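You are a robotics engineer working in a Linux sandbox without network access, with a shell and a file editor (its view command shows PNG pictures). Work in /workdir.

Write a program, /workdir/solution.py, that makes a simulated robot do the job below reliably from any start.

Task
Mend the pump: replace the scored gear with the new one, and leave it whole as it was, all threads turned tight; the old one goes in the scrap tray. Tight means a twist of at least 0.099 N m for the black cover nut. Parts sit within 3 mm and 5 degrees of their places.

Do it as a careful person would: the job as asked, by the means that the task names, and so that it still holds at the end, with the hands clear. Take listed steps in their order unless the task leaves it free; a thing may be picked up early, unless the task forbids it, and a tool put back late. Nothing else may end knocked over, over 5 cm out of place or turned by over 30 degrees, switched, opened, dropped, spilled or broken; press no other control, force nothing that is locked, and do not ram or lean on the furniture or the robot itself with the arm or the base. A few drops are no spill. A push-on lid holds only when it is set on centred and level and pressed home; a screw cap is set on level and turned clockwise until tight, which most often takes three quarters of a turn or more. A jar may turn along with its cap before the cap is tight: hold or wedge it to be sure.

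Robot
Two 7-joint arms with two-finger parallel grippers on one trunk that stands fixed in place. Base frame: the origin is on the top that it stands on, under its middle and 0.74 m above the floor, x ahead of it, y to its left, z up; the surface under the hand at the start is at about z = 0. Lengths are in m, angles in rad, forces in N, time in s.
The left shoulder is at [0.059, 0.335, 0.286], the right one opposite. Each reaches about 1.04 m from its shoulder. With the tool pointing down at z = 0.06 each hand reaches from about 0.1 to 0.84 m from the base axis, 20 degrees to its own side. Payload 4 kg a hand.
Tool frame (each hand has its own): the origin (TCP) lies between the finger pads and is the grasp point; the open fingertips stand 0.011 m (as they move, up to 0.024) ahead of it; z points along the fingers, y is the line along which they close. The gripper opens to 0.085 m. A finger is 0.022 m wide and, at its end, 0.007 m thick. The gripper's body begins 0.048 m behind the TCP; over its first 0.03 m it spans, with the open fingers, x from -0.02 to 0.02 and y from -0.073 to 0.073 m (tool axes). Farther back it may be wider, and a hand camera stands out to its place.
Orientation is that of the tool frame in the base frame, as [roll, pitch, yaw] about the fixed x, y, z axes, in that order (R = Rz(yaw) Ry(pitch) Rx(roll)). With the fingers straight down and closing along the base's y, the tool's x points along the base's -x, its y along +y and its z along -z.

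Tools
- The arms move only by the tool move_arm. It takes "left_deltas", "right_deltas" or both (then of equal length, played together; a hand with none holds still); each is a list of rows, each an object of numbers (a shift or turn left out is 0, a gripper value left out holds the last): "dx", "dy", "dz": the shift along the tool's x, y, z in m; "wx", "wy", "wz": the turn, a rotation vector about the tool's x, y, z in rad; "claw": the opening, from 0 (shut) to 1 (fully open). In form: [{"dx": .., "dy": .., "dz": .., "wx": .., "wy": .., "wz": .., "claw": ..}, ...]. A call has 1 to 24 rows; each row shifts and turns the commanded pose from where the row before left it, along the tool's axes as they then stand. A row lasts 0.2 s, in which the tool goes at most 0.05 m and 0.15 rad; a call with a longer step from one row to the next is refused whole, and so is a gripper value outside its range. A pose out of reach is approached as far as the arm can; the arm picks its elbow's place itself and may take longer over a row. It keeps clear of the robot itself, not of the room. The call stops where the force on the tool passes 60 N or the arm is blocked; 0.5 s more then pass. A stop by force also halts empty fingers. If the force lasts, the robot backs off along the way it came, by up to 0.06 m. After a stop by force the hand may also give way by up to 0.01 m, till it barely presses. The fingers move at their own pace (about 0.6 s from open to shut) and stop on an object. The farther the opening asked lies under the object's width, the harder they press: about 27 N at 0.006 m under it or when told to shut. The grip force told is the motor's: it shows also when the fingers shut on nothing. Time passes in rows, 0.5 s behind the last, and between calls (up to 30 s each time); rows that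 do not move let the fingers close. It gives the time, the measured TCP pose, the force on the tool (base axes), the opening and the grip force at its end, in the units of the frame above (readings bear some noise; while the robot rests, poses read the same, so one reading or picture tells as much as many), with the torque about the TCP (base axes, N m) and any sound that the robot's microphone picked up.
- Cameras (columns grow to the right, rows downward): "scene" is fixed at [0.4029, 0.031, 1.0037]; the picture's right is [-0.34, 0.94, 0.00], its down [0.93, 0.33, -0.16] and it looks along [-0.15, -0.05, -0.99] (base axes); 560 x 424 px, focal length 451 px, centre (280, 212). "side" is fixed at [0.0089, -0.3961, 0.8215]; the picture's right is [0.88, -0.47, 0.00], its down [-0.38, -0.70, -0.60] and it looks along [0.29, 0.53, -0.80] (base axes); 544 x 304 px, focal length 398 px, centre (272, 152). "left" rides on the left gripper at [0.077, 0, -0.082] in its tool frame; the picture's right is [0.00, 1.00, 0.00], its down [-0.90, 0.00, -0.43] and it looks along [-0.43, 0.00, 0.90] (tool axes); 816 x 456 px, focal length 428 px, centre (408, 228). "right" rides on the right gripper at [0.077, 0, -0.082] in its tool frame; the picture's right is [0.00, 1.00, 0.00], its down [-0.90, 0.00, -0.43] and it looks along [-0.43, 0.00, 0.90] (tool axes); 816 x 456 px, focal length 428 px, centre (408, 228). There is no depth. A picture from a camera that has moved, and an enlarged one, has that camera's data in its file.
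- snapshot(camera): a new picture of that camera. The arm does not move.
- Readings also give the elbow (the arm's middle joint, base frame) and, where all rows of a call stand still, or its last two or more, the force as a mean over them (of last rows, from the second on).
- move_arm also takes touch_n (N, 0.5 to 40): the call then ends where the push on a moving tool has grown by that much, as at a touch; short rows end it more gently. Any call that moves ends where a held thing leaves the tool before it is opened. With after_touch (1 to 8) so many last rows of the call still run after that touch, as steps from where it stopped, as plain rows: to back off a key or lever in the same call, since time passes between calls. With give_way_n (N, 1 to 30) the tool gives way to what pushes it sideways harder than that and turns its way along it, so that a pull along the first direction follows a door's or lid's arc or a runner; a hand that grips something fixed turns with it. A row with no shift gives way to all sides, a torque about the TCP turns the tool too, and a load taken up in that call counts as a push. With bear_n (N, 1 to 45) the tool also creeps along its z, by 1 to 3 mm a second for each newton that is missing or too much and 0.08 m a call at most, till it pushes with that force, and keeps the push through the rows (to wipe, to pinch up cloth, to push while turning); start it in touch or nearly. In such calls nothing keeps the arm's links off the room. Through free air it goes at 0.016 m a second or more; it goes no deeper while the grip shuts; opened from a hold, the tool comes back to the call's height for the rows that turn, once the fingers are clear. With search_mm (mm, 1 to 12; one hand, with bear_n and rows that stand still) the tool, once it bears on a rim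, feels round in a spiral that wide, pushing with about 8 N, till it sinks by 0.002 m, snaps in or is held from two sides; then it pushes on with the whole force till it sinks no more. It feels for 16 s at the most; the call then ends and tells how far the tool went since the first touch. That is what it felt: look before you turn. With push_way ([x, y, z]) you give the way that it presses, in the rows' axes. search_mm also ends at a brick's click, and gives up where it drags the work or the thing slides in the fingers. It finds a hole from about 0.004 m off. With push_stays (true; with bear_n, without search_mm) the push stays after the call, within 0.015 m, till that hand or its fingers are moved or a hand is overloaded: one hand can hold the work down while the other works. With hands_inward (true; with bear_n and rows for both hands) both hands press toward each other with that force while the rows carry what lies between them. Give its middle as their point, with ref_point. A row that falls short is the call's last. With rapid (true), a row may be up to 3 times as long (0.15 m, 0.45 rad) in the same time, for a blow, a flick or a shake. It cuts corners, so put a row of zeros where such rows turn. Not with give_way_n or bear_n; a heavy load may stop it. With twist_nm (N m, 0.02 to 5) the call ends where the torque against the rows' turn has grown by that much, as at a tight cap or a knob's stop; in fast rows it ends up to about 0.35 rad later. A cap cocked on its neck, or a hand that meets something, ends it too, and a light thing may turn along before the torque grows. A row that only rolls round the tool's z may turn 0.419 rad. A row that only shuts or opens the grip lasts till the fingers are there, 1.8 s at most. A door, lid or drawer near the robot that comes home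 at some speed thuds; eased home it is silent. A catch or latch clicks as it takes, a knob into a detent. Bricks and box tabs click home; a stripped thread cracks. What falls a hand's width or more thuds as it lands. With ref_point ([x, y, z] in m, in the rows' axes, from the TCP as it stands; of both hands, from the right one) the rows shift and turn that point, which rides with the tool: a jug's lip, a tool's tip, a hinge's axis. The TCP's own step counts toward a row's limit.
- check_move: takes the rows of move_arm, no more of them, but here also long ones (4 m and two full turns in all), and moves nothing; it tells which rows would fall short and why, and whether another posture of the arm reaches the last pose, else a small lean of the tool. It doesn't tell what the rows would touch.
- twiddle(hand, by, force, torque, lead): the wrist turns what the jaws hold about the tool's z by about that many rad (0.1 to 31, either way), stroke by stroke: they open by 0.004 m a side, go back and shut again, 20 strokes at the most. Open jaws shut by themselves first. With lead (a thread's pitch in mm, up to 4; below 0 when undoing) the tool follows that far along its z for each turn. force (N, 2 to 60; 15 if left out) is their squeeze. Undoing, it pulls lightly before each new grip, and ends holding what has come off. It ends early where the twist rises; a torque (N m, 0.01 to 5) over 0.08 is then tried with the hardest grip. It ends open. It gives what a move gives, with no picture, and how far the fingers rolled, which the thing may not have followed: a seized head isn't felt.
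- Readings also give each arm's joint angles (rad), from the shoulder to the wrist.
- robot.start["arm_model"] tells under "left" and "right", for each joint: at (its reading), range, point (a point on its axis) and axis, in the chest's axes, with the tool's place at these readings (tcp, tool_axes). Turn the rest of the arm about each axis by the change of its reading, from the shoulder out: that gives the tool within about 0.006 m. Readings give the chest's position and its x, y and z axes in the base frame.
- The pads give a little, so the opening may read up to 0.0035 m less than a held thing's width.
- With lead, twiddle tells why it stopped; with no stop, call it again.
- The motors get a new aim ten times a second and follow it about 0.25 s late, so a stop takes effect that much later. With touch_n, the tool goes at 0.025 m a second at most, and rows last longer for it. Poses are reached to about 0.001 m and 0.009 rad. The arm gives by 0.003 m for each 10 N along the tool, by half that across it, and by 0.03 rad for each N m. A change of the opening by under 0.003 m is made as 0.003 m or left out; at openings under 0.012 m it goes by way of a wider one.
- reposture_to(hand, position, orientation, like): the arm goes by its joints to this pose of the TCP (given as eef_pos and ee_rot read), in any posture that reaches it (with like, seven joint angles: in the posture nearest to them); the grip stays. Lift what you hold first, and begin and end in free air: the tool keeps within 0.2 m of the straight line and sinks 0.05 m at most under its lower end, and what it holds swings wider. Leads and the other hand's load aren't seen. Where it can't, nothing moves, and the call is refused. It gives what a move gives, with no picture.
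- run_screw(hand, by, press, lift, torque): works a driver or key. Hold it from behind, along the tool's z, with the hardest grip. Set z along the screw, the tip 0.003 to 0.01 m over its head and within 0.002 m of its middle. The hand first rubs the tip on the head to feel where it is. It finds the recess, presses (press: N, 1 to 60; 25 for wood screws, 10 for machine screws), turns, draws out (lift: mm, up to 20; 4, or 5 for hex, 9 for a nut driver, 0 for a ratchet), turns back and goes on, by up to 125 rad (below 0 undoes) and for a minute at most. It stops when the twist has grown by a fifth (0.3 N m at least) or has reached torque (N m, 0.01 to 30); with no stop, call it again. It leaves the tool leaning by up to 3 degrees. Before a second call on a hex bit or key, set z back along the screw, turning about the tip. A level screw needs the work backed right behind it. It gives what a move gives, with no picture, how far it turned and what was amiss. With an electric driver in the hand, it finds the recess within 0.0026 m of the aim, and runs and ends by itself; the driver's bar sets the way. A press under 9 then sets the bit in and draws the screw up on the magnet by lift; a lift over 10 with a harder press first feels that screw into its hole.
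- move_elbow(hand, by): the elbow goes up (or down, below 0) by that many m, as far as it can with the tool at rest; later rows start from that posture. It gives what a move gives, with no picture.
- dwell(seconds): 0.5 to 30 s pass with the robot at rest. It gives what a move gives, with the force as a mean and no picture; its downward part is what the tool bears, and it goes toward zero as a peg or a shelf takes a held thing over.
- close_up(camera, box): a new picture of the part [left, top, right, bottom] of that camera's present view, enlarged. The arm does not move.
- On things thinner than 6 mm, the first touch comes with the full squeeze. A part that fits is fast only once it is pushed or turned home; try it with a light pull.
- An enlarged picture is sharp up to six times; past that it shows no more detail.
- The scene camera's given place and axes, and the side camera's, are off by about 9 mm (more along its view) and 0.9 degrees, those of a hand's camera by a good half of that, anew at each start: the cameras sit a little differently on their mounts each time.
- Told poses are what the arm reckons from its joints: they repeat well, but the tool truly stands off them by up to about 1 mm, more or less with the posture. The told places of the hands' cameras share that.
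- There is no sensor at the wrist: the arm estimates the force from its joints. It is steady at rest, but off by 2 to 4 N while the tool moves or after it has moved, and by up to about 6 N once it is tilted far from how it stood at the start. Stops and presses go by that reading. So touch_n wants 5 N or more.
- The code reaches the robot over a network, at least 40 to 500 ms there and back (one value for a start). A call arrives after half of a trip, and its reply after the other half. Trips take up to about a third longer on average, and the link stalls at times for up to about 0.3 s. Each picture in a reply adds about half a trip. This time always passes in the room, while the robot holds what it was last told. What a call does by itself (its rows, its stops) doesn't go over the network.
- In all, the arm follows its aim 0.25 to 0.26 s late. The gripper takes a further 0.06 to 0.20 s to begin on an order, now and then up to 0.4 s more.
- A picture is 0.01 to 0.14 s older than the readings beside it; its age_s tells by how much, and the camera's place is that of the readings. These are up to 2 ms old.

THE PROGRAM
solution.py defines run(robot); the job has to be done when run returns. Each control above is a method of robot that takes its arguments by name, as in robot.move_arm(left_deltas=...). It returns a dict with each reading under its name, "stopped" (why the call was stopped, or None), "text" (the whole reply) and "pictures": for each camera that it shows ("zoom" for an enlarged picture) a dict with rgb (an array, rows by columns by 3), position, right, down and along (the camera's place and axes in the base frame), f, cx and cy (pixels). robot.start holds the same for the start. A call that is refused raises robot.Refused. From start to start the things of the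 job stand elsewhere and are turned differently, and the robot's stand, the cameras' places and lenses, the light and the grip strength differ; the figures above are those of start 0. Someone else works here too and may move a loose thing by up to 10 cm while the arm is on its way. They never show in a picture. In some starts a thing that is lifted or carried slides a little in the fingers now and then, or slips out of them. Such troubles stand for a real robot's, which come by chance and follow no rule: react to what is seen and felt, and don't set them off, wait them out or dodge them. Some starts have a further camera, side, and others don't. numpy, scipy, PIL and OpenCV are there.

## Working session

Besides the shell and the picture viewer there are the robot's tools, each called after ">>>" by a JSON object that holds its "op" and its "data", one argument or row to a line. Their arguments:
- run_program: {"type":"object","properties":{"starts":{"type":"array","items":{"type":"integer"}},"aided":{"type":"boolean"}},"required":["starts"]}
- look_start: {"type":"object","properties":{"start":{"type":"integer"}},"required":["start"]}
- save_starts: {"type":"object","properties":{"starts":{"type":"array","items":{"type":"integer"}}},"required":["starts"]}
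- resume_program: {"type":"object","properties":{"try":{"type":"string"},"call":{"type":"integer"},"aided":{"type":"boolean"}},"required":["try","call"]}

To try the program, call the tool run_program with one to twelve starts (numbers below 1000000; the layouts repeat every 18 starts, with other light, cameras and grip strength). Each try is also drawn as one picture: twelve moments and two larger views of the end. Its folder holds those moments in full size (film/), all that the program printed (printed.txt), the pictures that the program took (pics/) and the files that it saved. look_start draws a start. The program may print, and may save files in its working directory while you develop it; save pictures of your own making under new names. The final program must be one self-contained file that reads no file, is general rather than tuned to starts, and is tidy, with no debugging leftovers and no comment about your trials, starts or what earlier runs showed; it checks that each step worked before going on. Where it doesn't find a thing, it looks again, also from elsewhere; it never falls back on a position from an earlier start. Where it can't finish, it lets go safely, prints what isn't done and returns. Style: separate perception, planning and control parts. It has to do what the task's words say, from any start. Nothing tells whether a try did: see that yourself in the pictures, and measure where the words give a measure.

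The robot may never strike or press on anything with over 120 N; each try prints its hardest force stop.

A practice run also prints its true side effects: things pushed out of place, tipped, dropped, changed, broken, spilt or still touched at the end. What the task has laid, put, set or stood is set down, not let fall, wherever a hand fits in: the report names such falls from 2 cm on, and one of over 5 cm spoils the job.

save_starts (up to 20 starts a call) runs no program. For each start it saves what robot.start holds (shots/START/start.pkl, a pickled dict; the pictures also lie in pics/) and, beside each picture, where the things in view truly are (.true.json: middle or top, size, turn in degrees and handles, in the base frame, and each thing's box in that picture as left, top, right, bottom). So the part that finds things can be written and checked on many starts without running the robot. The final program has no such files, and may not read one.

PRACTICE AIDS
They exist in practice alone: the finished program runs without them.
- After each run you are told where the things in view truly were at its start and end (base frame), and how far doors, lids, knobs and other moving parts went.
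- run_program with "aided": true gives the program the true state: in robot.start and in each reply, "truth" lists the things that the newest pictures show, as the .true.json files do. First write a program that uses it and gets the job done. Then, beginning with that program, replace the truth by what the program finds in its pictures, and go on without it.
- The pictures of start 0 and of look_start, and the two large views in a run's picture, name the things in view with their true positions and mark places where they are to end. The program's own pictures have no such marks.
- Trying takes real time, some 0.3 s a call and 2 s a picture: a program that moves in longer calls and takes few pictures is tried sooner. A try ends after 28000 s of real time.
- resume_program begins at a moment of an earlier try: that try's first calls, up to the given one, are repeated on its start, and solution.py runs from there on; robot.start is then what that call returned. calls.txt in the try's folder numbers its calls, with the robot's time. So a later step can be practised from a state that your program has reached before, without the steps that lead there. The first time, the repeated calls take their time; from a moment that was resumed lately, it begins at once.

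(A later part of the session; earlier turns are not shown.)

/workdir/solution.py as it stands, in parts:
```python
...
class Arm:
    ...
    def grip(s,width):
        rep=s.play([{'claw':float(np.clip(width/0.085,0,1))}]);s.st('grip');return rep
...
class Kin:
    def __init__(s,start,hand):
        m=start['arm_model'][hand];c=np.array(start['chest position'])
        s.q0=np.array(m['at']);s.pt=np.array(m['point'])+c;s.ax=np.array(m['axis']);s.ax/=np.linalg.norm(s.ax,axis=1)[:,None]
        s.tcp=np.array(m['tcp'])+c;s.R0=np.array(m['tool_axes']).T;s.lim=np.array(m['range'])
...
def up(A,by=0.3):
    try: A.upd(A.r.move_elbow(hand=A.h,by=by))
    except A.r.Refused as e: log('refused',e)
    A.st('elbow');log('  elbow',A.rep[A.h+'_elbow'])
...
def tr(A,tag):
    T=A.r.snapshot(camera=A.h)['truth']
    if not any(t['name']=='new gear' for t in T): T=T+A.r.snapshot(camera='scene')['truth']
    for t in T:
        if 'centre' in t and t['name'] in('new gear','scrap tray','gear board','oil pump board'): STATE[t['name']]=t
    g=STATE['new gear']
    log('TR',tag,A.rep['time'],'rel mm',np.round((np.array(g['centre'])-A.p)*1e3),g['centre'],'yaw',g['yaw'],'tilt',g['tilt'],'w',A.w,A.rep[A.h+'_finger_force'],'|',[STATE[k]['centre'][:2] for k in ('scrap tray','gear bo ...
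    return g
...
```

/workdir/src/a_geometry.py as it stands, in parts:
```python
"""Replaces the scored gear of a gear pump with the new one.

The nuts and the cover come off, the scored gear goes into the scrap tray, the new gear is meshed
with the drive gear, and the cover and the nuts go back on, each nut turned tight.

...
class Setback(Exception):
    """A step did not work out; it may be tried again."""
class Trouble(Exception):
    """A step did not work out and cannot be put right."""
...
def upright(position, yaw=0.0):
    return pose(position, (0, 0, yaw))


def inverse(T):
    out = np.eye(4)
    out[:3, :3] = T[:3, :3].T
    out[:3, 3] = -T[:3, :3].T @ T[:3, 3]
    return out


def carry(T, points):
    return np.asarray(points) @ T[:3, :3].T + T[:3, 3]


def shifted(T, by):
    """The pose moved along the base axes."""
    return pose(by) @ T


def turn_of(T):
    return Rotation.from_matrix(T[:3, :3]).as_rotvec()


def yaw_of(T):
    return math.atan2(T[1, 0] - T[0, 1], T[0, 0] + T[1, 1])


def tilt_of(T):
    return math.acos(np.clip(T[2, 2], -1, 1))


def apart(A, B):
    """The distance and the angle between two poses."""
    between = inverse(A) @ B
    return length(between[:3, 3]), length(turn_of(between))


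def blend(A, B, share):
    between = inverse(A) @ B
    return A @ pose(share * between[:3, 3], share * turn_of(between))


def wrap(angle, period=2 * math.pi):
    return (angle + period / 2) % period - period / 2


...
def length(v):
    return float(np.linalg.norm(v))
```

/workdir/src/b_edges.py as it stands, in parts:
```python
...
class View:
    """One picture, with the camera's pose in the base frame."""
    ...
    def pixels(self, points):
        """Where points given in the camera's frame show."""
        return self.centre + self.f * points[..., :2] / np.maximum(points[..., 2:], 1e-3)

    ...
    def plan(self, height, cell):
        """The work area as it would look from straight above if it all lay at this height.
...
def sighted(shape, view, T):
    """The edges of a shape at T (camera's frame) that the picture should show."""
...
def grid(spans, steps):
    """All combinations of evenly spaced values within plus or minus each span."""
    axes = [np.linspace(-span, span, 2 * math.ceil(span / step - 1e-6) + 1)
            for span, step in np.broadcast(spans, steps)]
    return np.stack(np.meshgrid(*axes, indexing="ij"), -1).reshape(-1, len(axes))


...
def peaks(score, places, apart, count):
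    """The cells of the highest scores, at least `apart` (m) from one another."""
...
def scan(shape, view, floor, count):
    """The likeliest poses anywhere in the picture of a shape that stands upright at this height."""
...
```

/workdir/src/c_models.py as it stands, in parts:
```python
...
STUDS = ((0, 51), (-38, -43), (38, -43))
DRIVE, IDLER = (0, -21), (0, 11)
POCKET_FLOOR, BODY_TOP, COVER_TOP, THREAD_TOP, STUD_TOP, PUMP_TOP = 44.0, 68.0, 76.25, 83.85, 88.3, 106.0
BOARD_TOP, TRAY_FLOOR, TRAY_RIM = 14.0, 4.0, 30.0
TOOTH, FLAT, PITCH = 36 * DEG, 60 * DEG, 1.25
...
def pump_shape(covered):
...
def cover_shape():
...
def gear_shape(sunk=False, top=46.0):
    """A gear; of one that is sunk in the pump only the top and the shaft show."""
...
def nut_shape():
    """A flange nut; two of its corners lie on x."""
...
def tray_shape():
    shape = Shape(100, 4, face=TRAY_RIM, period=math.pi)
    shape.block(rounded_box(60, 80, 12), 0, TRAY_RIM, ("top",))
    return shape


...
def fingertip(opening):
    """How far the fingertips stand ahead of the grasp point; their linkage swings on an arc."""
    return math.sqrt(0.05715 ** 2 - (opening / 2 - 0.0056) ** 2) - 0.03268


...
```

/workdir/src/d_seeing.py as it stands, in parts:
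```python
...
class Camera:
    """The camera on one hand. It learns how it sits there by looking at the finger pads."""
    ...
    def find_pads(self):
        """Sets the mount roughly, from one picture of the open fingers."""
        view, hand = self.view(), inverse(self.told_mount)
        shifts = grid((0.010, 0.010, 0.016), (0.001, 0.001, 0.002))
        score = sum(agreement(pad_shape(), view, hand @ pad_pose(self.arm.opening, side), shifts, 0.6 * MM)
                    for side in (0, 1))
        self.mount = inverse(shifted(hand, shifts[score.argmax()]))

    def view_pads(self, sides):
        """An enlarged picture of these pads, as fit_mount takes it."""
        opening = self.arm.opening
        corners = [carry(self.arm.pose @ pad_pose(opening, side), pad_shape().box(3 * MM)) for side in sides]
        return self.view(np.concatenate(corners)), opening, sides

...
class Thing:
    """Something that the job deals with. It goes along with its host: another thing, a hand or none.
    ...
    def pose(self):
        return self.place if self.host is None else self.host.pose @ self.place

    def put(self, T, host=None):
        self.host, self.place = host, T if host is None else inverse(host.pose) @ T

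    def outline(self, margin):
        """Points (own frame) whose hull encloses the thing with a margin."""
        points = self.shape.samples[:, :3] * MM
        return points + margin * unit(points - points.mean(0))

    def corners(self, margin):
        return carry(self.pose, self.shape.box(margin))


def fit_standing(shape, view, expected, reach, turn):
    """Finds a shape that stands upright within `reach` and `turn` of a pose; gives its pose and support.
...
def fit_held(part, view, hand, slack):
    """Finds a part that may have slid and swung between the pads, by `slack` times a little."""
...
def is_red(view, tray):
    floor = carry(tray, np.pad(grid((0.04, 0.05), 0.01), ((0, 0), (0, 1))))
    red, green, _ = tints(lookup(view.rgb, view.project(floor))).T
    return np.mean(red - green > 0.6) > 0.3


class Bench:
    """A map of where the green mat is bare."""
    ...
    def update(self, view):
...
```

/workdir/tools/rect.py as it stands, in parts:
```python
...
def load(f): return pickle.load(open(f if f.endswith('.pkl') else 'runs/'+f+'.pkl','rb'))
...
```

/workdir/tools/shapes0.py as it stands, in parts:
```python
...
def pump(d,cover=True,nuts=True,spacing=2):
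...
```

View /workdir/view/a.png

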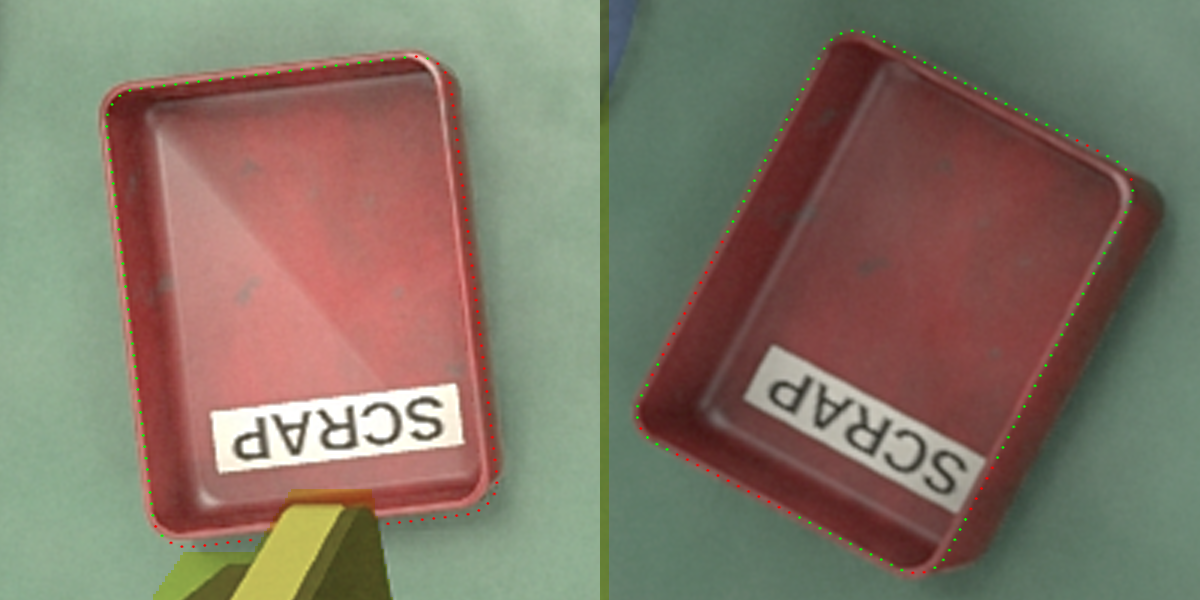

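```bash
cd /workdir; sed -i 's/red - green > 0.6/red - green > 0.5/' src/d_seeing.py; sed -i 's/rounded_box(60, 80, 12)/rounded_box(59, 79, 10)/' src/c_models.py
cat > src/e_planning.py <<'EOF'


# ======================================================================================
# Planning
# ======================================================================================
# A hand's frame lies at the grasp point, with z up its wrist and x toward its camera.

CARRY_HEIGHT = (PUMP_TOP + 15) * MM
STROKE = 240 * DEG


@dataclass(frozen=True)
class Grip:
    """How a part is held: where the fingertips go (own frame), its width there and the jaws' opening round it.

    The hand may stand at any of `yaws` to the part, and lean by any of `leans` where it can't reach upright.
    """
    tips: tuple
    width: float
    opening: float
    yaws: tuple
    leans: tuple = (0.0,)
    round: bool = False

    def grasps(self, lean=0.0):
        """Poses of the hand in the part's frame."""
        hinge = 11 * MM
        hand = pose(hinge * Z, lean * Y) @ pose((fingertip(self.width) - hinge) * Z)
        return [upright(self.tips, yaw) @ hand for yaw in self.yaws]


NUT_GRIP = Grip((0, 0, 2.6 * MM), 13 * MM, 20 * MM, tuple(np.arange(6) * FLAT))
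COVER_GRIP = Grip((0, -5 * MM, 10.5 * MM), 26 * MM, 40 * MM, (90 * DEG, -90 * DEG))
GEAR_GRIP = Grip((0, 0, 27.5 * MM), 13 * MM, 22 * MM, tuple(np.arange(40) * 9 * DEG),
                 tuple(np.array([0, 15, -15, 30, -30]) * DEG), round=True)


@dataclass(frozen=True)
class Seat:
    """Where a part is to go: at any of `places` on a host, or on the bare mat if there is none.

    The part slides the last `depth` (m) into a close fit. The wrist should end up twisted by `twist`.
    """
    host: Thing = None
    places: tuple = ()
    depth: float = 0.0
    twist: float = 0.0


def turns_of(T, period):
    """A pose and all those that look the same."""
    return tuple(T @ pose(turn=yaw * Z) for yaw in np.arange(0, 2 * math.pi - 1e-6, period))


def in_pump(centre, height):
    return pose(np.array([*centre, height]) * MM)


def along_thread(angle):
    """How a nut moves when it is turned by this angle; anticlockwise undoes it."""
    return upright(angle / (2 * math.pi) * PITCH * MM * Z, angle)


def meshing_yaw(drive_yaw):
    """The idler's yaw in the pump at which its teeth fit between those of the drive gear."""
    return TOOTH / 2 - drive_yaw


def misses_shaft(hand, pump):
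    """Whether fingers round a gear stay clear of the drive shaft."""
    x, y, _ = (inverse(upright(hand[:3, 3], yaw_of(hand))) @ pump @ in_pump(DRIVE, PUMP_TOP))[:3, 3]
    return abs(x) > 27 * MM or abs(y) > 50 * MM


def at_height(T, height):
    return shifted(T, (height - T[2, 3]) * Z)


def parking_places(bench, part, pump):
    """Poses on the bare mat with room for a part and the fingers: near the pump and roomy ones first."""
    turned = upright((0, 0, 0), yaw_of(pump))
    room = bench.room(carry(turned, part.outline(0)))
    places = bench.places
    least, plenty = (8 * MM, 20 * MM) if part.shape.radius > 40 else (25 * MM, 45 * MM)
    distance = np.linalg.norm(places[..., :2] - pump[:2, 3], axis=2)
    score = np.where((room > least) & (places[..., 0] > 0.2), 1 + 6 * np.minimum(room, plenty) - distance, 0)
    return [shifted(turned, places[cell]) for cell in peaks(score, places, 0.03, 30)]


def viewpoint(point, yaw, height):
    """A pose of the hand at this height from which its camera sees a point past whatever the hand holds."""
    ahead = 0.077 - (height + 0.082 - point[2]) * math.tan(11 * DEG)
    return upright((*point[:2], height), yaw) @ pose(-ahead * X)


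class Reach:
    """What one arm can reach, and the ways there."""

    NEAREST, FARTHEST, MOST_TWIST = 0.255, 0.715, 150 * DEG

    def __init__(self, start, name):
        model = start["arm_model"][name]
        self.shoulder = np.add(model["point"][1], start["chest position"])
        self.wrist = length(np.subtract(model["tcp"], model["point"][5])) * Z
        self.side = math.copysign(1, self.shoulder[1])

    def bearing(self, hand):
        x, y, _ = carry(hand, self.wrist) - self.shoulder
        return math.atan2(y, x)

    def twist(self, hand):
        """How far the last joint is from the middle of its range when the elbow is up."""
        return wrap(yaw_of(hand) - self.bearing(hand))

    def allows(self, hand):
        distance = length(carry(hand, self.wrist) - self.shoulder)
        return self.NEAREST < distance < self.FARTHEST and abs(self.twist(hand)) < self.MOST_TWIST

    def best(self, hands, twist=0.0):
        """Of poses to come down to from above, the one within reach whose twist is nearest to this."""
        fit = [hand for hand in hands if self.allows(hand) and self.allows(at_height(hand, CARRY_HEIGHT + 0.055))]
        return min(fit, key=lambda hand: abs(self.twist(hand) - twist), default=None)

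    def untwisted(self, position):
        return upright(position, self.bearing(pose(position)))

    def elbow_up(self, hand):
        """Joint angles near those with which the arm holds an untwisted hand with its elbow up."""
        return [-self.side * self.bearing(hand), 0.3, 0.0, 1.3, 0.0, 1.5, 0.0]

    def swing(self, hand, elbow):
        """How far the elbow has swung out of the upright plane through shoulder and wrist."""
        return abs(carry(upright((0, 0, 0), -self.bearing(hand)), elbow - self.shoulder)[1])

    def path(self, start, end, pace):
        """Poses along a straight line, at most `pace` apart; the wrist turns the way that its range allows."""
        first, last = (upright(T[:3, 3], yaw_of(T)) for T in (start, end))
        leans = inverse(first) @ start, inverse(last) @ end
        turn = self.twist(end) - self.twist(start) + wrap(self.bearing(end) - self.bearing(start))
        shift = end[:3, 3] - start[:3, 3]
        count = max(1, math.ceil(length(shift) / pace), math.ceil((abs(turn) + apart(*leans)[1]) / 0.14))
        return [upright(start[:3, 3] + share * shift, yaw_of(start) + share * turn) @ blend(*leans, share)
                for share in np.arange(1, count + 1) / count]
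EOF
cat > src/f_control.py <<'EOF'


# ======================================================================================
# Control
# ======================================================================================

WIDEST = 0.085
FLIP = pose(turn=math.pi * X)


class Arm:
    """One arm with its hand and camera.

    The robot takes steps from the pose that it was last told, so that pose is tracked as `aim`.
    """

    def __init__(self, robot, name):
        self.robot, self.name = robot, name
        self.reach = Reach(robot.start, name)
        self.load = None
        self.read(robot.start)
        self.aim = self.pose
        self.camera = Camera(self, robot.start["pictures"][name])
        self.rest = self.reach.untwisted((0.42, self.reach.side * max(0.4, abs(self.pose[1, 3])), 0.44))

    def read(self, reply):
        position, angles, self.opening, self.squeeze, elbow = (
            reply[f"{self.name}_{key}"] for key in ("eef_pos", "ee_rot", "width", "finger_force", "elbow"))
        self.pose = pose(position, Rotation.from_euler("xyz", angles).as_rotvec()) @ FLIP
        self.elbow = np.array(elbow)

    def call(self, control, **arguments):
        reply = getattr(self.robot, control)(**arguments)
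        self.read(reply)
        return reply

    def play(self, steps, **options):
        """Runs through steps, each a pose of the hand or an opening of the jaws; tells why it stopped early."""
        stopped = None
        while steps and not stopped:
            rows = []
            for step in steps[:24]:
                if np.ndim(step):
                    move = FLIP @ inverse(self.aim) @ step @ FLIP
                    values = map(float, (*move[:3, 3], *turn_of(move)))
                    rows.append(dict(zip(("dx", "dy", "dz", "wx", "wy", "wz"), values)))
                    self.aim = step
                else:
                    rows.append({"claw": float(step / WIDEST)})
            stopped = self.call("move_arm", **{f"{self.name}_deltas": rows}, **options)["stopped"]
            steps = steps[24:]
        if stopped:
            self.aim = self.pose
        if self.load and self.opening < self.load.grip.width - 4 * MM:
            raise Setback(f"the {self.load.name} has left the fingers")
        return stopped

    def run(self, steps, **options):
        """Runs through steps that nothing should stop."""
        stopped = self.play(steps, **options)
        if stopped:
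            raise Setback(f"the {self.name} arm {stopped}")

    def way_to(self, target, pace=0.04):
        """Steps to a pose, which make up for most of what the hand is now off its aim."""
        self.aim = blend(self.aim, self.pose, 0.6)
        return self.reach.path(self.aim, target, pace)

    def go(self, target, pace=0.04):
        self.run(self.way_to(target, pace) + [target])
        distance, angle = apart(self.pose, target)
        if distance > 6 * MM or angle > 0.06:
            self.aim = self.pose
            raise Setback(f"the {self.name} hand did not get where it was sent")

    def feel(self, target, force, pace=5 * MM):
        """Goes toward a pose until it meets this force; tells whether it did."""
        return bool(self.play(self.way_to(target, pace), touch_n=force))

    def slide(self, rise, force, pace=5 * MM):
        """Goes straight up or down until it meets this force; tells whether it did."""
        return bool(self.play(self.reach.path(self.aim, shifted(self.aim, rise * Z), pace), touch_n=force))

    def set_jaws(self, opening):
        self.run([opening])

    def lowest(self):
        """How far the fingertips or the load reach below the grasp point."""
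        hanging = -carry(self.load.place, self.load.outline(0))[:, 2].min() if self.load else 0
        return max(hanging, 0.025)

    def rise(self):
        """Goes straight up to where it clears everything on the bench."""
        height = CARRY_HEIGHT + self.lowest()
        if self.pose[2, 3] < height - 5 * MM:
            self.run(self.reach.path(self.aim, at_height(self.aim, height), 0.025))

    def travel(self, target):
        """Goes over everything on the bench to a pose, or to above it if it is low."""
        self.rise()
        self.go(at_height(target, max(target[2, 3], CARRY_HEIGHT + self.lowest())))
        self.lift_elbow()

    def lift_elbow(self):
        if self.reach.swing(self.pose, self.elbow) > 0.1 and abs(self.reach.twist(self.pose)) < 2.2:
            try:
                self.call("move_elbow", hand=self.name, by=0.3)
            except self.robot.Refused:
                pass

    def unwind(self):
        """Goes to the rest pose and takes the posture that all later moves assume."""
        self.go(upright(self.rest[:3, 3], yaw_of(self.pose)))
        angles = Rotation.from_matrix((self.rest @ FLIP)[:3, :3]).as_euler("xyz")
        self.call("reposture_to", hand=self.name, position=self.rest[:3, 3].tolist(), orientation=angles.tolist(),
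                  like=self.reach.elbow_up(self.rest))
        self.aim = self.pose
        self.lift_elbow()

    def grasp(self, part, opening=0.0, first=()):
        """Shuts the jaws on a part that they stand round, after some last steps."""
        self.run([*first, opening])
        if abs(self.opening - part.grip.width) > 2.5 * MM:
            raise Setback(f"the jaws did not close on the {part.name}")

    def screw(self, nut, angle):
        """Steps that turn the hand about a nut, following its thread."""
        count = math.ceil(abs(angle) / 0.24)
        axis = inverse(self.pose) @ nut.pose
        return [self.aim @ axis @ along_thread(share * angle) @ inverse(axis) for share in np.arange(1, count + 1) / count]

    def twiddle(self, angle, torque):
        """Turns a nut clockwise by about this angle; tells whether it met this torque. It ends open."""
        stopped = self.call("twiddle", hand=self.name, by=angle, lead=PITCH, torque=torque)["stopped"]
        self.aim = self.pose
        return "torque asked for" in (stopped or "")
EOF
cat > src/g_job.py <<'EOF'


# ======================================================================================
# The job
# ======================================================================================

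TIGHT = 0.099
ATTEMPTS = 6
LOOKOUTS = [pose((x, y, 0.36), -0.445 * Y) @ upright((0, 0, 0), math.pi) for x, y in ((0.33, 0.02), (0.38, -0.06), (0.33, 0.16))]


class Job:
    def __init__(self, robot):
        self.arms = [Arm(robot, "left"), Arm(robot, "right")]
        self.arm = self.arms[0]
        self.bench = Bench()
        self.pump = Thing("pump", pump_shape(True), 0.55)
        self.tray = Thing("scrap tray", tray_shape(), 0.6)
        self.cover = Thing("cover", cover_shape(), 0.45, COVER_GRIP)
        self.drive = Thing("drive gear", gear_shape(True, PUMP_TOP - POCKET_FLOOR), 0.45)
        self.old_gear = Thing("scored gear", gear_shape(True), 0.45, GEAR_GRIP)
        self.new_gear = Thing("new gear", gear_shape(), 0.45, GEAR_GRIP)
        self.nuts = [Thing(f"nut {k + 1}", nut_shape(), 0.4, NUT_GRIP) for k in range(len(STUDS))]
        fitted = [(self.cover, (0, 0), BODY_TOP), (self.drive, DRIVE, POCKET_FLOOR), (self.old_gear, IDLER, POCKET_FLOOR)]
        for part, centre, height in fitted + [(nut, stud, COVER_TOP) for nut, stud in zip(self.nuts, STUDS)]:
            part.put(in_pump(centre, height), self.pump)
        self.squeeze = {}

    def steps(self):
        nuts = list(zip(self.nuts, STUDS))
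        return [("looking over the bench", self.prepare),
                *((f"taking off {nut.name}", functools.partial(self.take_off_nut, nut, stud)) for nut, stud in nuts),
                ("taking off the cover", self.take_off_cover),
                ("scrapping the scored gear", self.scrap_old_gear),
                ("fitting the new gear", self.fit_new_gear),
                ("putting the cover back", self.put_on_cover),
                *((f"putting {nut.name} back", functools.partial(self.put_on_nut, nut, stud)) for nut, stud in nuts),
                *((f"tightening {nut.name}", functools.partial(self.tighten, nut, stud)) for nut, stud in nuts),
                ("checking the work", self.check_work)]

    # ---------------------------------------------------------------------------------- looking

    def sees(self, thing, view, reach=4 * MM, turn=math.pi):
        """Whether the picture shows a thing standing about where it should; if so, its pose is renewed."""
        found, support = fit_standing(thing.shape, view, thing.pose, reach, 3 * DEG if thing.shape.radius > 40 else turn)
        if support < thing.enough or (thing is self.tray and not is_red(view, found)):
            return False
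        thing.put(found, thing.host)
        return True

    def look_at(self, thing, reach=4 * MM):
        """Looks closely at a thing from where the hand is."""
        return self.sees(thing, self.arm.camera.view(thing.corners(reach + 3 * MM)), reach)

    def look_at_load(self):
        """Renews how the held part sits between the fingers."""
        arm, part = self.arm, self.arm.load
        for slack in (1, 3):
            view = arm.camera.view(part.corners(5 * MM * slack), subject=part)
            found, support = fit_held(part, view, arm.pose, slack)
            if support > part.enough:
                part.put(found, arm)
                return
        raise Setback(f"the {part.name} can't be made out between the fingers")

    def find_in(self, thing, view, floors):
        """Searches a whole picture for a thing that stands on one of these heights."""
        last = thing.host, thing.place
        for floor in floors:
            for candidate in scan(thing.shape, view, floor, 4):
                thing.put(candidate)
                if not self.is_taken(thing) and self.look_at(thing, 2 * thing.shape.step):
                    return True
        thing.host, thing.place = last
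        return False

    def is_taken(self, thing):
        """Whether another thing of the same kind is known to stand where this one seems to."""
        twins = [other for other in (self.drive, self.old_gear, self.new_gear, *self.nuts)
                 if other is not thing and other.shape.radius == thing.shape.radius]
        return any(length(other.pose[:2, 3] - thing.pose[:2, 3]) < 1.5 * other.shape.radius * MM for other in twins)

    def search(self, *things):
        """Looks for things from high above, from one place after another."""
        for lookout in LOOKOUTS:
            self.use(self.arms[0])
            self.arm.travel(lookout)
            view = self.arm.camera.view()
            self.bench.update(view)
            things = [thing for thing in things if not self.find_in(thing, view, self.floors(thing))]
            if not things:
                return
        raise Trouble(f"the {things[0].name} is nowhere to be seen")

    def floors(self, thing):
        heights = (BOARD_TOP, 0) if thing is self.new_gear else (0, BOARD_TOP) if thing.grip else (0,)
        return np.array(heights) * MM

    # ---------------------------------------------------------------------------------- handling

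    def use(self, arm):
        """Makes this the arm at work; the other one rests."""
        if arm is not self.arm:
            self.arm.travel(self.arm.rest)
            self.arm = arm

    def goals(self, part, seat):
        """The poses that would do for a part, in groups: the best group first."""
        if seat.host is None:
            places = parking_places(self.bench, part, self.pump.pose)
        else:
            places = [seat.host.pose @ place for place in seat.places]
        return [turns_of(place, part.shape.period) for place in places]

    def best_hand(self, arm, part, hands, twist=0.0):
        hands = [hand for hand in hands if not part.grip.round or misses_shaft(hand, self.pump.pose)]
        return arm.reach.best(hands, twist)

    def best_goal(self, arm, part, grasp, seat, goals):
        """The pose that an arm best takes a part to when it holds it in this way, or None."""
        for group in goals:
            hand = self.best_hand(arm, part, [goal @ grasp for goal in group], seat.twist)
            if hand is not None:
                return hand @ inverse(grasp)
        return None

    def choose_grasp(self, part, seat=None, twist=0.0):
        """The arm and the grasp with which a part can be taken and brought to its seat."""
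        goals = self.goals(part, seat) if seat else None
        for lean in part.grip.leans:
            for arm in sorted(self.arms, key=lambda arm: arm is not self.arm):
                hand = self.best_hand(arm, part, [part.pose @ grasp for grasp in part.grip.grasps(lean)], twist)
                if hand is not None:
                    grasp = inverse(part.pose) @ hand
                    if not seat or self.best_goal(arm, part, grasp, seat, goals) is not None:
                        return arm, grasp
        raise Trouble(f"neither arm reaches both the {part.name} and its place")

    def sight(self, part):
        """Whether a part is still about where it was; one in the pump is seen together with the pump."""
        if part.host is self.pump and not self.look_at(self.pump):
            return False
        return self.look_at(part)

    def reach_for(self, part, seat=None, twist=0.0):
        """Brings open jaws round a part; gives the pose for the hand to shut in."""
        for _ in range(ATTEMPTS):
            arm, grasp = self.choose_grasp(part, seat, twist)
            self.use(arm)
            arm.rise()
            arm.set_jaws(part.grip.opening)
            arm.travel(part.pose @ grasp)
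            before = part.pose
            if not self.sight(part):
                self.search(part.host or part)
            elif length(part.pose[:2, 3] - before[:2, 3]) < 8 * MM:
                hand = part.pose @ self.choose_grasp(part, seat, twist)[1]
                top = max(part.corners(0)[:, 2].max(), STUD_TOP * MM if part.host is self.pump else 0)
                arm.go(at_height(hand, top + 0.031), pace=0.02)
                if self.look_at(part):
                    hand = part.pose @ self.choose_grasp(part, seat, twist)[1]
                    if arm.feel(hand, 8):
                        raise Setback(f"the fingers met something on their way to the {part.name}")
                    return hand
        raise Setback(f"the {part.name} does not stay in sight")

    def pick_up(self, part, seat):
        hand = self.reach_for(part, seat)
        self.arm.grasp(part, first=self.arm.way_to(hand))
        self.take_hold(part)

    def take_hold(self, part):
        part.put(part.pose, self.arm)
        self.arm.load = part

    def draw_out(self, depth):
        """Lifts the held part off its place."""
        if self.arm.slide(depth + 3 * MM, 25):
            raise Setback(f"the {self.arm.load.name} does not come off")

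    def hover(self, seat):
        """Carries the held part to above its seat; gives the pose that it is to take there."""
        arm, part = self.arm, self.arm.load
        for _ in range(ATTEMPTS):
            grasp = inverse(part.place)
            goal = self.best_goal(arm, part, grasp, seat, self.goals(part, seat))
            if goal is None:
                raise Setback(f"the place for the {part.name} is out of reach")
            arm.travel(goal @ grasp)
            self.look_at_load()
            if seat.host is None:
                self.bench.update(arm.camera.view())
            elif not self.look_at(seat.host):
                self.search(seat.host)
                continue
            again = self.best_goal(arm, part, inverse(part.place), seat, self.goals(part, seat))
            if again is not None and apart(goal, again)[0] < 8 * MM:
                return again
        raise Setback(f"the place for the {part.name} does not stay in sight")

    def set_down(self, seat):
        """Lowers the held part onto its seat, until it rests there."""
        arm, part = self.arm, self.arm.load
        goal = self.hover(seat)
        mouth = shifted(goal, seat.depth * Z)
        if seat.depth:
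            self.line_up(mouth)
        else:
            arm.go(shifted(mouth, 0.012 * Z) @ inverse(part.place), pace=0.02)
            self.look_at_load()
            arm.feel(shifted(mouth, 4 * MM * Z) @ inverse(part.place), 8)
        for height in (4 * MM, -2.5 * MM):
            if arm.slide(goal[2, 3] + height - part.pose[2, 3], 7, pace=3 * MM if height > 0 else 1.5 * MM):
                break
        if part.pose[2, 3] - goal[2, 3] > 2 * MM:
            raise Setback(f"the {part.name} stopped short of its place")
        return goal

    def line_up(self, mouth):
        """Brings the held part down to just above a pose, in short steps that each put its miss right."""
        arm, part = self.arm, self.arm.load
        arm.go(shifted(mouth, 14 * MM * Z) @ inverse(part.place), pace=0.015)
        self.look_at_load()
        for gap in (9, 6, 4, 3, 2.5, 2):
            arm.go(shifted(mouth, gap * MM * Z) @ inverse(part.place))
            miss = inverse(mouth) @ part.pose
            if gap <= 6 and length(miss[:2, 3]) < 0.35 * MM and length(turn_of(miss)) < 0.012:
                return

    def let_go(self, resting, host):
        arm, part = self.arm, self.arm.load
        arm.load = None
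        part.put(resting, host)
        arm.set_jaws(part.grip.opening)

    def deliver(self, part, seat):
        """Takes a part to its seat, lets go of it and sees that it is there."""
        if self.arm.load is not part:
            self.pick_up(part, seat)
        goal = self.set_down(seat)
        self.let_go(goal, seat.host)
        self.arm.rise()
        if not self.sight(part):
            raise Setback(f"the {part.name} is not where it was put")

    # ---------------------------------------------------------------------------------- nuts

    def look_at_nut(self, nut, stud):
        """Renews the yaw of a nut on its stud, and its height if that is clearly not as reckoned."""
        view = self.arm.camera.view()
        reckoned = nut.place[2, 3]
        if not (self.sees(self.pump, view, 2 * MM) and self.sees(nut, view, 2 * MM)):
            raise Setback(f"{nut.name} can't be made out on its stud")
        seat = self.pump.pose @ in_pump(stud, 0)
        height = height_over(seat, nut.pose, view)
        height = reckoned if abs(height - reckoned) < 1.5 * MM else height
        nut.put(upright(seat[:3, 3] + height * Z, yaw_of(nut.pose)), self.pump)

    def hand_on_nut(self, nut, twist):
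        return min((nut.pose @ grasp for grasp in nut.grip.grasps()), key=lambda hand: abs(self.arm.reach.twist(hand) - twist))

    def stroke(self, nut, angle):
        self.arm.run(self.arm.screw(nut, angle), rapid=True)
        nut.put(nut.pose @ along_thread(angle), self.pump)

    def regrip(self, nut, stud, twist):
        """Opens the jaws, winds the wrist to about this twist and looks; gives the steps that square them to the nut."""
        arm = self.arm
        hand = self.hand_on_nut(nut, twist)
        arm.aim = blend(arm.aim, arm.pose, 0.6)
        turn = arm.reach.twist(hand) - arm.reach.twist(arm.aim)
        count = max(1, math.ceil(abs(turn) / 0.24))
        back = [blend(arm.aim, hand @ pose(turn=-turn * Z), k / count) @ pose(turn=turn * k / count * Z)
                for k in range(1, count + 1)]
        arm.run([nut.grip.opening, *back, hand], rapid=True)
        self.look_at_nut(nut, stud)
        return arm.way_to(self.hand_on_nut(nut, arm.reach.twist(hand)))

    def take_off_nut(self, nut, stud):
        arm = self.arm
        self.reach_for(nut, twist=-STROKE / 2)
        nut.place[2, 3] = COVER_TOP * MM
        for count in range(16):
            arm.grasp(nut, first=self.regrip(nut, stud, -STROKE / 2))
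            self.squeeze[arm.name] = arm.squeeze
            if count == 0:
                self.stroke(nut, FLAT / 2)
                if arm.opening > nut.grip.width + 0.6 * MM:
                    raise Trouble(f"{nut.name} is seized")
            self.stroke(nut, STROKE - (FLAT / 2 if count == 0 else 0))
            if nut.place[2, 3] > (THREAD_TOP + 0.3) * MM:
                if not arm.slide(7 * MM, 8, pace=2 * MM):
                    self.take_hold(nut)
                    nut.put(shifted(nut.pose, 7 * MM * Z), arm)
                    return self.deliver(nut, Seat())
        raise Trouble(f"{nut.name} does not come off")

    def put_on_nut(self, nut, stud):
        seat = Seat(self.pump, (in_pump(stud, THREAD_TOP),), (STUD_TOP - THREAD_TOP) * MM, STROKE / 2)
        self.pick_up(nut, seat)
        arm = self.arm
        goal = self.set_down(seat)
        arm.load = None
        nut.put(goal, self.pump)
        self.stroke(nut, -STROKE)
        for _ in range(16):
            squaring = self.regrip(nut, stud, STROKE / 2)
            left = (nut.place[2, 3] / MM - COVER_TOP) / PITCH * 2 * math.pi - 0.6
            if left < 0.3:
                return
            arm.grasp(nut, 12 * MM, first=squaring)
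            self.stroke(nut, -min(left, STROKE))
        raise Trouble(f"{nut.name} does not go down its thread")

    def tighten(self, nut, stud):
        height = nut.place[2, 3]
        self.reach_for(nut, twist=30 * DEG)
        nut.place[2, 3] = height
        arm = self.arm
        firm = float(np.clip(0.0058 * self.squeeze.get(arm.name, 0), 1.1 * TIGHT, 1.6 * TIGHT))
        for torque in (firm, firm, firm, 1.1 * TIGHT, 1.1 * TIGHT, 1.02 * TIGHT):
            arm.run(self.regrip(nut, stud, 30 * DEG))
            if arm.twiddle(2.0, torque):
                nut.place[2, 3] = COVER_TOP * MM
                self.look_at_nut(nut, stud)
                if nut.place[2, 3] < (COVER_TOP + 1) * MM:
                    print(f"{nut.name} is tight: it took {torque:.3f} N m.")
                    return
        raise Trouble(f"{nut.name} does not get tight")

    # ---------------------------------------------------------------------------------- the steps

    def prepare(self):
        for arm in self.arms:
            arm.unwind()
        for arm in reversed(self.arms):
            self.use(arm)
            self.calibrate(arm)
        self.search(self.pump, self.tray, self.new_gear)

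    def calibrate(self, arm):
        for x, y in ((0.34, 0.08), (0.3, 0.0), (0.38, 0.14)):
            arm.travel(arm.reach.untwisted((x, arm.reach.side * y, 0.3)))
            arm.set_jaws(WIDEST)
            arm.camera.find_pads()
            pictures = [arm.camera.view_pads((side,)) for side in (0, 1)]
            arm.set_jaws(NUT_GRIP.opening)
            if arm.camera.fit_mount(pictures + [arm.camera.view_pads((0, 1))]):
                return
        raise Trouble(f"the {arm.name} camera does not show the finger pads")

    def take_off_cover(self):
        self.pick_up(self.cover, Seat())
        self.draw_out((PUMP_TOP - BODY_TOP) * MM)
        self.pump.shape = pump_shape(False)
        self.deliver(self.cover, Seat())

    def scrap_old_gear(self):
        spots = sorted(grid((0.025, 0.04), 0.025), key=length)
        seat = Seat(self.tray, tuple(pose((*spot, TRAY_FLOOR * MM)) for spot in spots))
        self.pick_up(self.old_gear, seat)
        self.draw_out((BODY_TOP - POCKET_FLOOR) * MM)
        self.old_gear.shape = gear_shape()
        self.deliver(self.old_gear, seat)

    def pocket(self):
        place = in_pump(IDLER, POCKET_FLOOR) @ pose(turn=meshing_yaw(yaw_of(self.drive.place)) * Z)
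        return Seat(self.pump, (place,), (BODY_TOP - POCKET_FLOOR) * MM)

    def fit_new_gear(self):
        gear = self.new_gear
        self.pick_up(gear, self.pocket())
        arm = self.arm
        goal = self.best_goal(arm, gear, inverse(gear.place), self.pocket(), self.goals(gear, self.pocket()))
        arm.travel(viewpoint(carry(self.drive.pose, 0.024 * Z), yaw_of(goal @ inverse(gear.place)), CARRY_HEIGHT + arm.lowest()))
        if not self.sight(self.drive):
            raise Setback("the drive gear's teeth can't be made out")
        goal = self.set_down(self.pocket())
        self.let_go(goal, self.pump)
        gear.shape = gear_shape(True)
        arm.rise()
        if not self.sight(gear):
            raise Setback("the new gear is not where it was put")

    def put_on_cover(self):
        seat = Seat(self.pump, (in_pump((0, 0), BODY_TOP),), (PUMP_TOP - BODY_TOP) * MM)
        self.pick_up(self.cover, seat)
        goal = self.set_down(seat)
        self.let_go(goal, self.pump)
        self.pump.shape = pump_shape(True)
        self.arm.rise()
        if not self.sight(self.cover):
            raise Setback("the cover is not where it was put")

    def check_work(self):
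        self.search(self.pump, self.tray)

    def withdraw(self):
        self.arm.travel(self.arm.rest)


def run(robot):
    job = Job(robot)
    steps = job.steps()
    try:
        while steps:
            steps[0][1]()
            steps.pop(0)
        print("The pump is mended.")
    except (Setback, Trouble, robot.Refused) as why:
        print(f"Stopped: {why}. Not done: {', '.join(name for name, _ in steps)}.")
    job.withdraw()
EOF
cat > tools/devtail.py <<'EOF'


# ---- development tail (never part of the final file) ----
import pickle, base64, time, traceback
LOG = open('log.txt', 'a', buffering=1)
np.set_printoptions(precision=2, suppress=True, linewidth=200)
CALL = [0, 0.0]; FITS = []; JOB = []
def log(*a): print(CALL[0], '%.0fs' % CALL[1], *a, file=LOG)
def fmt(T): return '(%.1f %.1f %.1f) yaw %.1f tilt %.1f' % (*(T[:3, 3] * 1e3), yaw_of(T) / DEG, tilt_of(T) / DEG)
_call = Arm.call
def call(self, control, **k):
    try: r = _call(self, control, **k)
    except self.robot.Refused as e:
        log('REFUSED', control, e); raise
    CALL[0] += 1; CALL[1] = r['time']; n = self.name
    if control not in ('snapshot', 'close_up'):
        rows = k.get(n + '_deltas', ())
        snd = [l for l in r['text'].split('\n') if l.startswith(('sound', 'fingers rolled', 'note', 'short'))]
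        log(' ', n[0], control[:7], len(rows), {a: b for a, b in k.items() if a in ('touch_n', 'torque')} or '', fmt(self.pose), 'err', (self.pose[:3, 3] - self.aim[:3, 3]) * 1e3, np.round(turn_of(self.pose @ inverse(self.aim)) * 1e3).astype(int),
            'w %.1f ff %.0f' % (self.opening * 1e3, self.squeeze), 'F', np.round(r[n + '_wrist_force']).astype(int), 'q3,7', np.array(r[n + '_joint angles'])[[2, 6]], ('STOP ' + r['stopped'][:95]) if r['stopped'] else '', snd or '')
    if 'truth' in r: TRUTH[:] = r['truth']
    return r
Arm.call = call; TRUTH = []
_view = View.__init__
def view(self, picture, camera):
    _view(self, picture, camera); self.n = CALL[0]; self.hidden = []
    self.told = np.eye(4); self.told[:3] = np.column_stack([picture[key] for key in ("right", "down", "along", "position")])
View.__init__ = view
_hide = View.hide
def hide(self, points): _hide(self, points); self.hidden.append(cv2.convexHull(np.round(self.pixels(points)).astype(np.int32)))
View.hide = hide
def shapekey(s):
    for k in ('pump_shape(True)', 'pump_shape(False)', 'cover_shape()', 'gear_shape()', 'gear_shape(True)', 'gear_shape(True, PUMP_TOP - POCKET_FLOOR)', 'nut_shape()', 'tray_shape()'):
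        if eval(k) is s: return k
def near_truth(T, key):
    word = {'pump': 'pump body', 'cove': 'cover', 'gear': 'gear', 'nut_': 'nut', 'tray': 'tray'}[key[:4]]
    c = [t for t in TRUTH if t['name'].endswith(word) and 'centre' in t]
    if not c: return ''
    t = min(c, key=lambda t: length(np.array(t['centre'][:2]) - T[:2, 3]))
    return 'TRUE %s yaw %s tilt %s' % (np.array(t['centre']) * 1e3, t.get('yaw'), t.get('tilt'))
_locate = locate
def locate(shape, view, frame, spans, spread, within=np.eye(4), tries=3):
    t = time.process_time(); T, s = _locate(shape, view, frame, spans, spread, within, tries); key = shapekey(shape); E = frame @ within
    log('   fit', key[:17], fmt(T), 'sup %.2f' % s, 'n', len(sighted(shape, view, inverse(view.camera) @ T)[0]), 'moved', (T[:3, 3] - E[:3, 3]) * 1e3, '%.1f' % (wrap(yaw_of(T) - yaw_of(E)) / DEG), '%.1fs' % (time.process_time() - t), near_truth(T, key))
    FITS.append(dict(n=view.n, key=key, camera=view.camera, told=view.told, f=view.f, centre=view.centre, hidden=view.hidden, frame=frame, spans=spans, spread=spread, within=within, T=T, s=s, hand=JOB[0].arm.pose, arm=JOB[0].arm.name, load=JOB[0].arm.load and JOB[0].arm.load.name))
    return T, s
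_fit_mount = Camera.fit_mount
def fit_mount(self, p):
    ok = _fit_mount(self, p); d = inverse(self.told_mount) @ self.mount; log('MOUNT', ok, d[:3, 3] * 1e3, turn_of(d) * 1e3); return ok
Camera.fit_mount = fit_mount
_ho = height_over
def height_over(*a):
    h = _ho(*a); log('   height %.2f' % (h * 1e3)); return h
_si = Setback.__init__
def si(self, *a): Exception.__init__(self, *a); log('SETBACK', *a)
Setback.__init__ = si
def things(job): return [job.pump, job.tray, job.cover, job.drive, job.old_gear, job.new_gear, *job.nuts]
def get_state(job):
    return dict(arm=job.arm.name, arms={a.name: dict(aim=a.aim, rest=a.rest, reach=a.reach.__dict__, mount=a.camera.mount, told=a.camera.told_mount, f=a.camera.whole.f, load=a.load and a.load.name) for a in job.arms},
                things={t.name: (t.host and t.host.name, t.place, shapekey(t.shape)) for t in things(job)}, bench=(np.packbits(job.bench.bare) if job.bench.bare is not None else None, job.bench.mat),
                extra={k: v for k, v in job.__dict__.items() if isinstance(v, (dict, int, float, set))}, call=CALL[0])
def set_state(job, s):
    names = {t.name: t for t in things(job) + job.arms}; job.arm = names[s['arm']]; CALL[0] = s['call']; job.__dict__.update(s['extra'])
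    for a in job.arms:
        d = s['arms'][a.name]; a.aim = d['aim']; a.rest = d['rest']; a.camera.mount = d['mount']; a.camera.told_mount = d['told']; a.load = names.get(d['load'])
    for n, (h, p, k) in s['things'].items(): names[n].host = names.get(h); names[n].place = p; names[n].shape = eval(k)
    if s['bench'][0] is not None:
        v = job.arm.camera.whole; _, c, job.bench.places = v.plan(0, Bench.CELL); job.bench.bare = np.unpackbits(s['bench'][0])[:c.size].reshape(c.shape) > 0; job.bench.mat = s['bench'][1]
RESUME = None; UNTIL = None; ONLY = None
#OPTIONS
_init = Job.__init__
def init(self, robot):
    if RESUME:
        s = pickle.loads(base64.b64decode(RESUME)); real = robot.start
        class R:
            Refused = robot.Refused
            def __getattr__(_, k): return getattr(robot, k)
        r = R(); r.start = dict(real, arm_model=s['arm_model'], pictures={n: dict(rgb=np.zeros((456, 816, 3)), f=d['f'], cx=408., cy=228., right=X, down=Y, along=Z, position=Z) for n, d in s['arms'].items()})
        r.start.setdefault('chest position', s['chest']); _init(self, r); set_state(self, s); self.first = s['step']; self.model = s['arm_model'], s['chest']
    else:
        _init(self, robot); self.first = 0; self.model = robot.start['arm_model'], robot.start['chest position']
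    JOB.append(self)
Job.__init__ = init
_steps = Job.steps
def steps(self):
    def wrapped(k, name, f):
        def g():
            log('STEP', k, name); s = get_state(self); s.update(step=k, arm_model=self.model[0], chest=self.model[1])
            if not os.path.exists('state%d.pkl' % k): pickle.dump(s, open('state%d.pkl' % k, 'wb'))
            f()
        return g
    return [(name, wrapped(k, name, f)) for k, (name, f) in enumerate(_steps(self)) if self.first <= k < (UNTIL or 99) and (not ONLY or k in ONLY)]
Job.steps = steps
import os
_run = run
def run(robot):
    try: _run(robot)
    except Exception: print(traceback.format_exc()[-1500:])
    finally: pickle.dump(FITS, open('fits.pkl', 'wb'))
EOF
cat > tools/build.py <<'EOF'
"""build.py final | dev [resume=RUN:STEP] [until=N] [only=a,b] [extra=file]"""
import sys,glob,base64,pickle
s=''.join(open(f).read().rstrip('\n')+'\n' for f in sorted(glob.glob('/workdir/src/[a-z]_*.py')))
if sys.argv[1]=='dev':
    o=dict(a.split('=') for a in sys.argv[2:]);opt=''
    if 'resume' in o:
        r,k=o['resume'].split(':');b=open(f'/workdir/runs/{r}/state{k}.pkl','rb').read();opt+='RESUME = %r\n'%base64.b64encode(b);print('resume call',pickle.loads(b)['call'])
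    if 'until' in o: opt+='UNTIL = %s\n'%o['until']
    if 'only' in o: opt+='ONLY = [%s]\n'%o['only']
    s+=open('/workdir/tools/devtail.py').read().replace('#OPTIONS',opt)
    if 'extra' in o: s+=open(o['extra']).read()
open('/workdir/solution.py','w').write(s);compile(s,'solution.py','exec');print(len(s.split('\n')),'lines')
EOF
cp solution.py tools/explore13.py
python tools/build.py dev until=2; python -m pyflakes solution.py 2>/dev/null | head
```

```text
1506 lines
```

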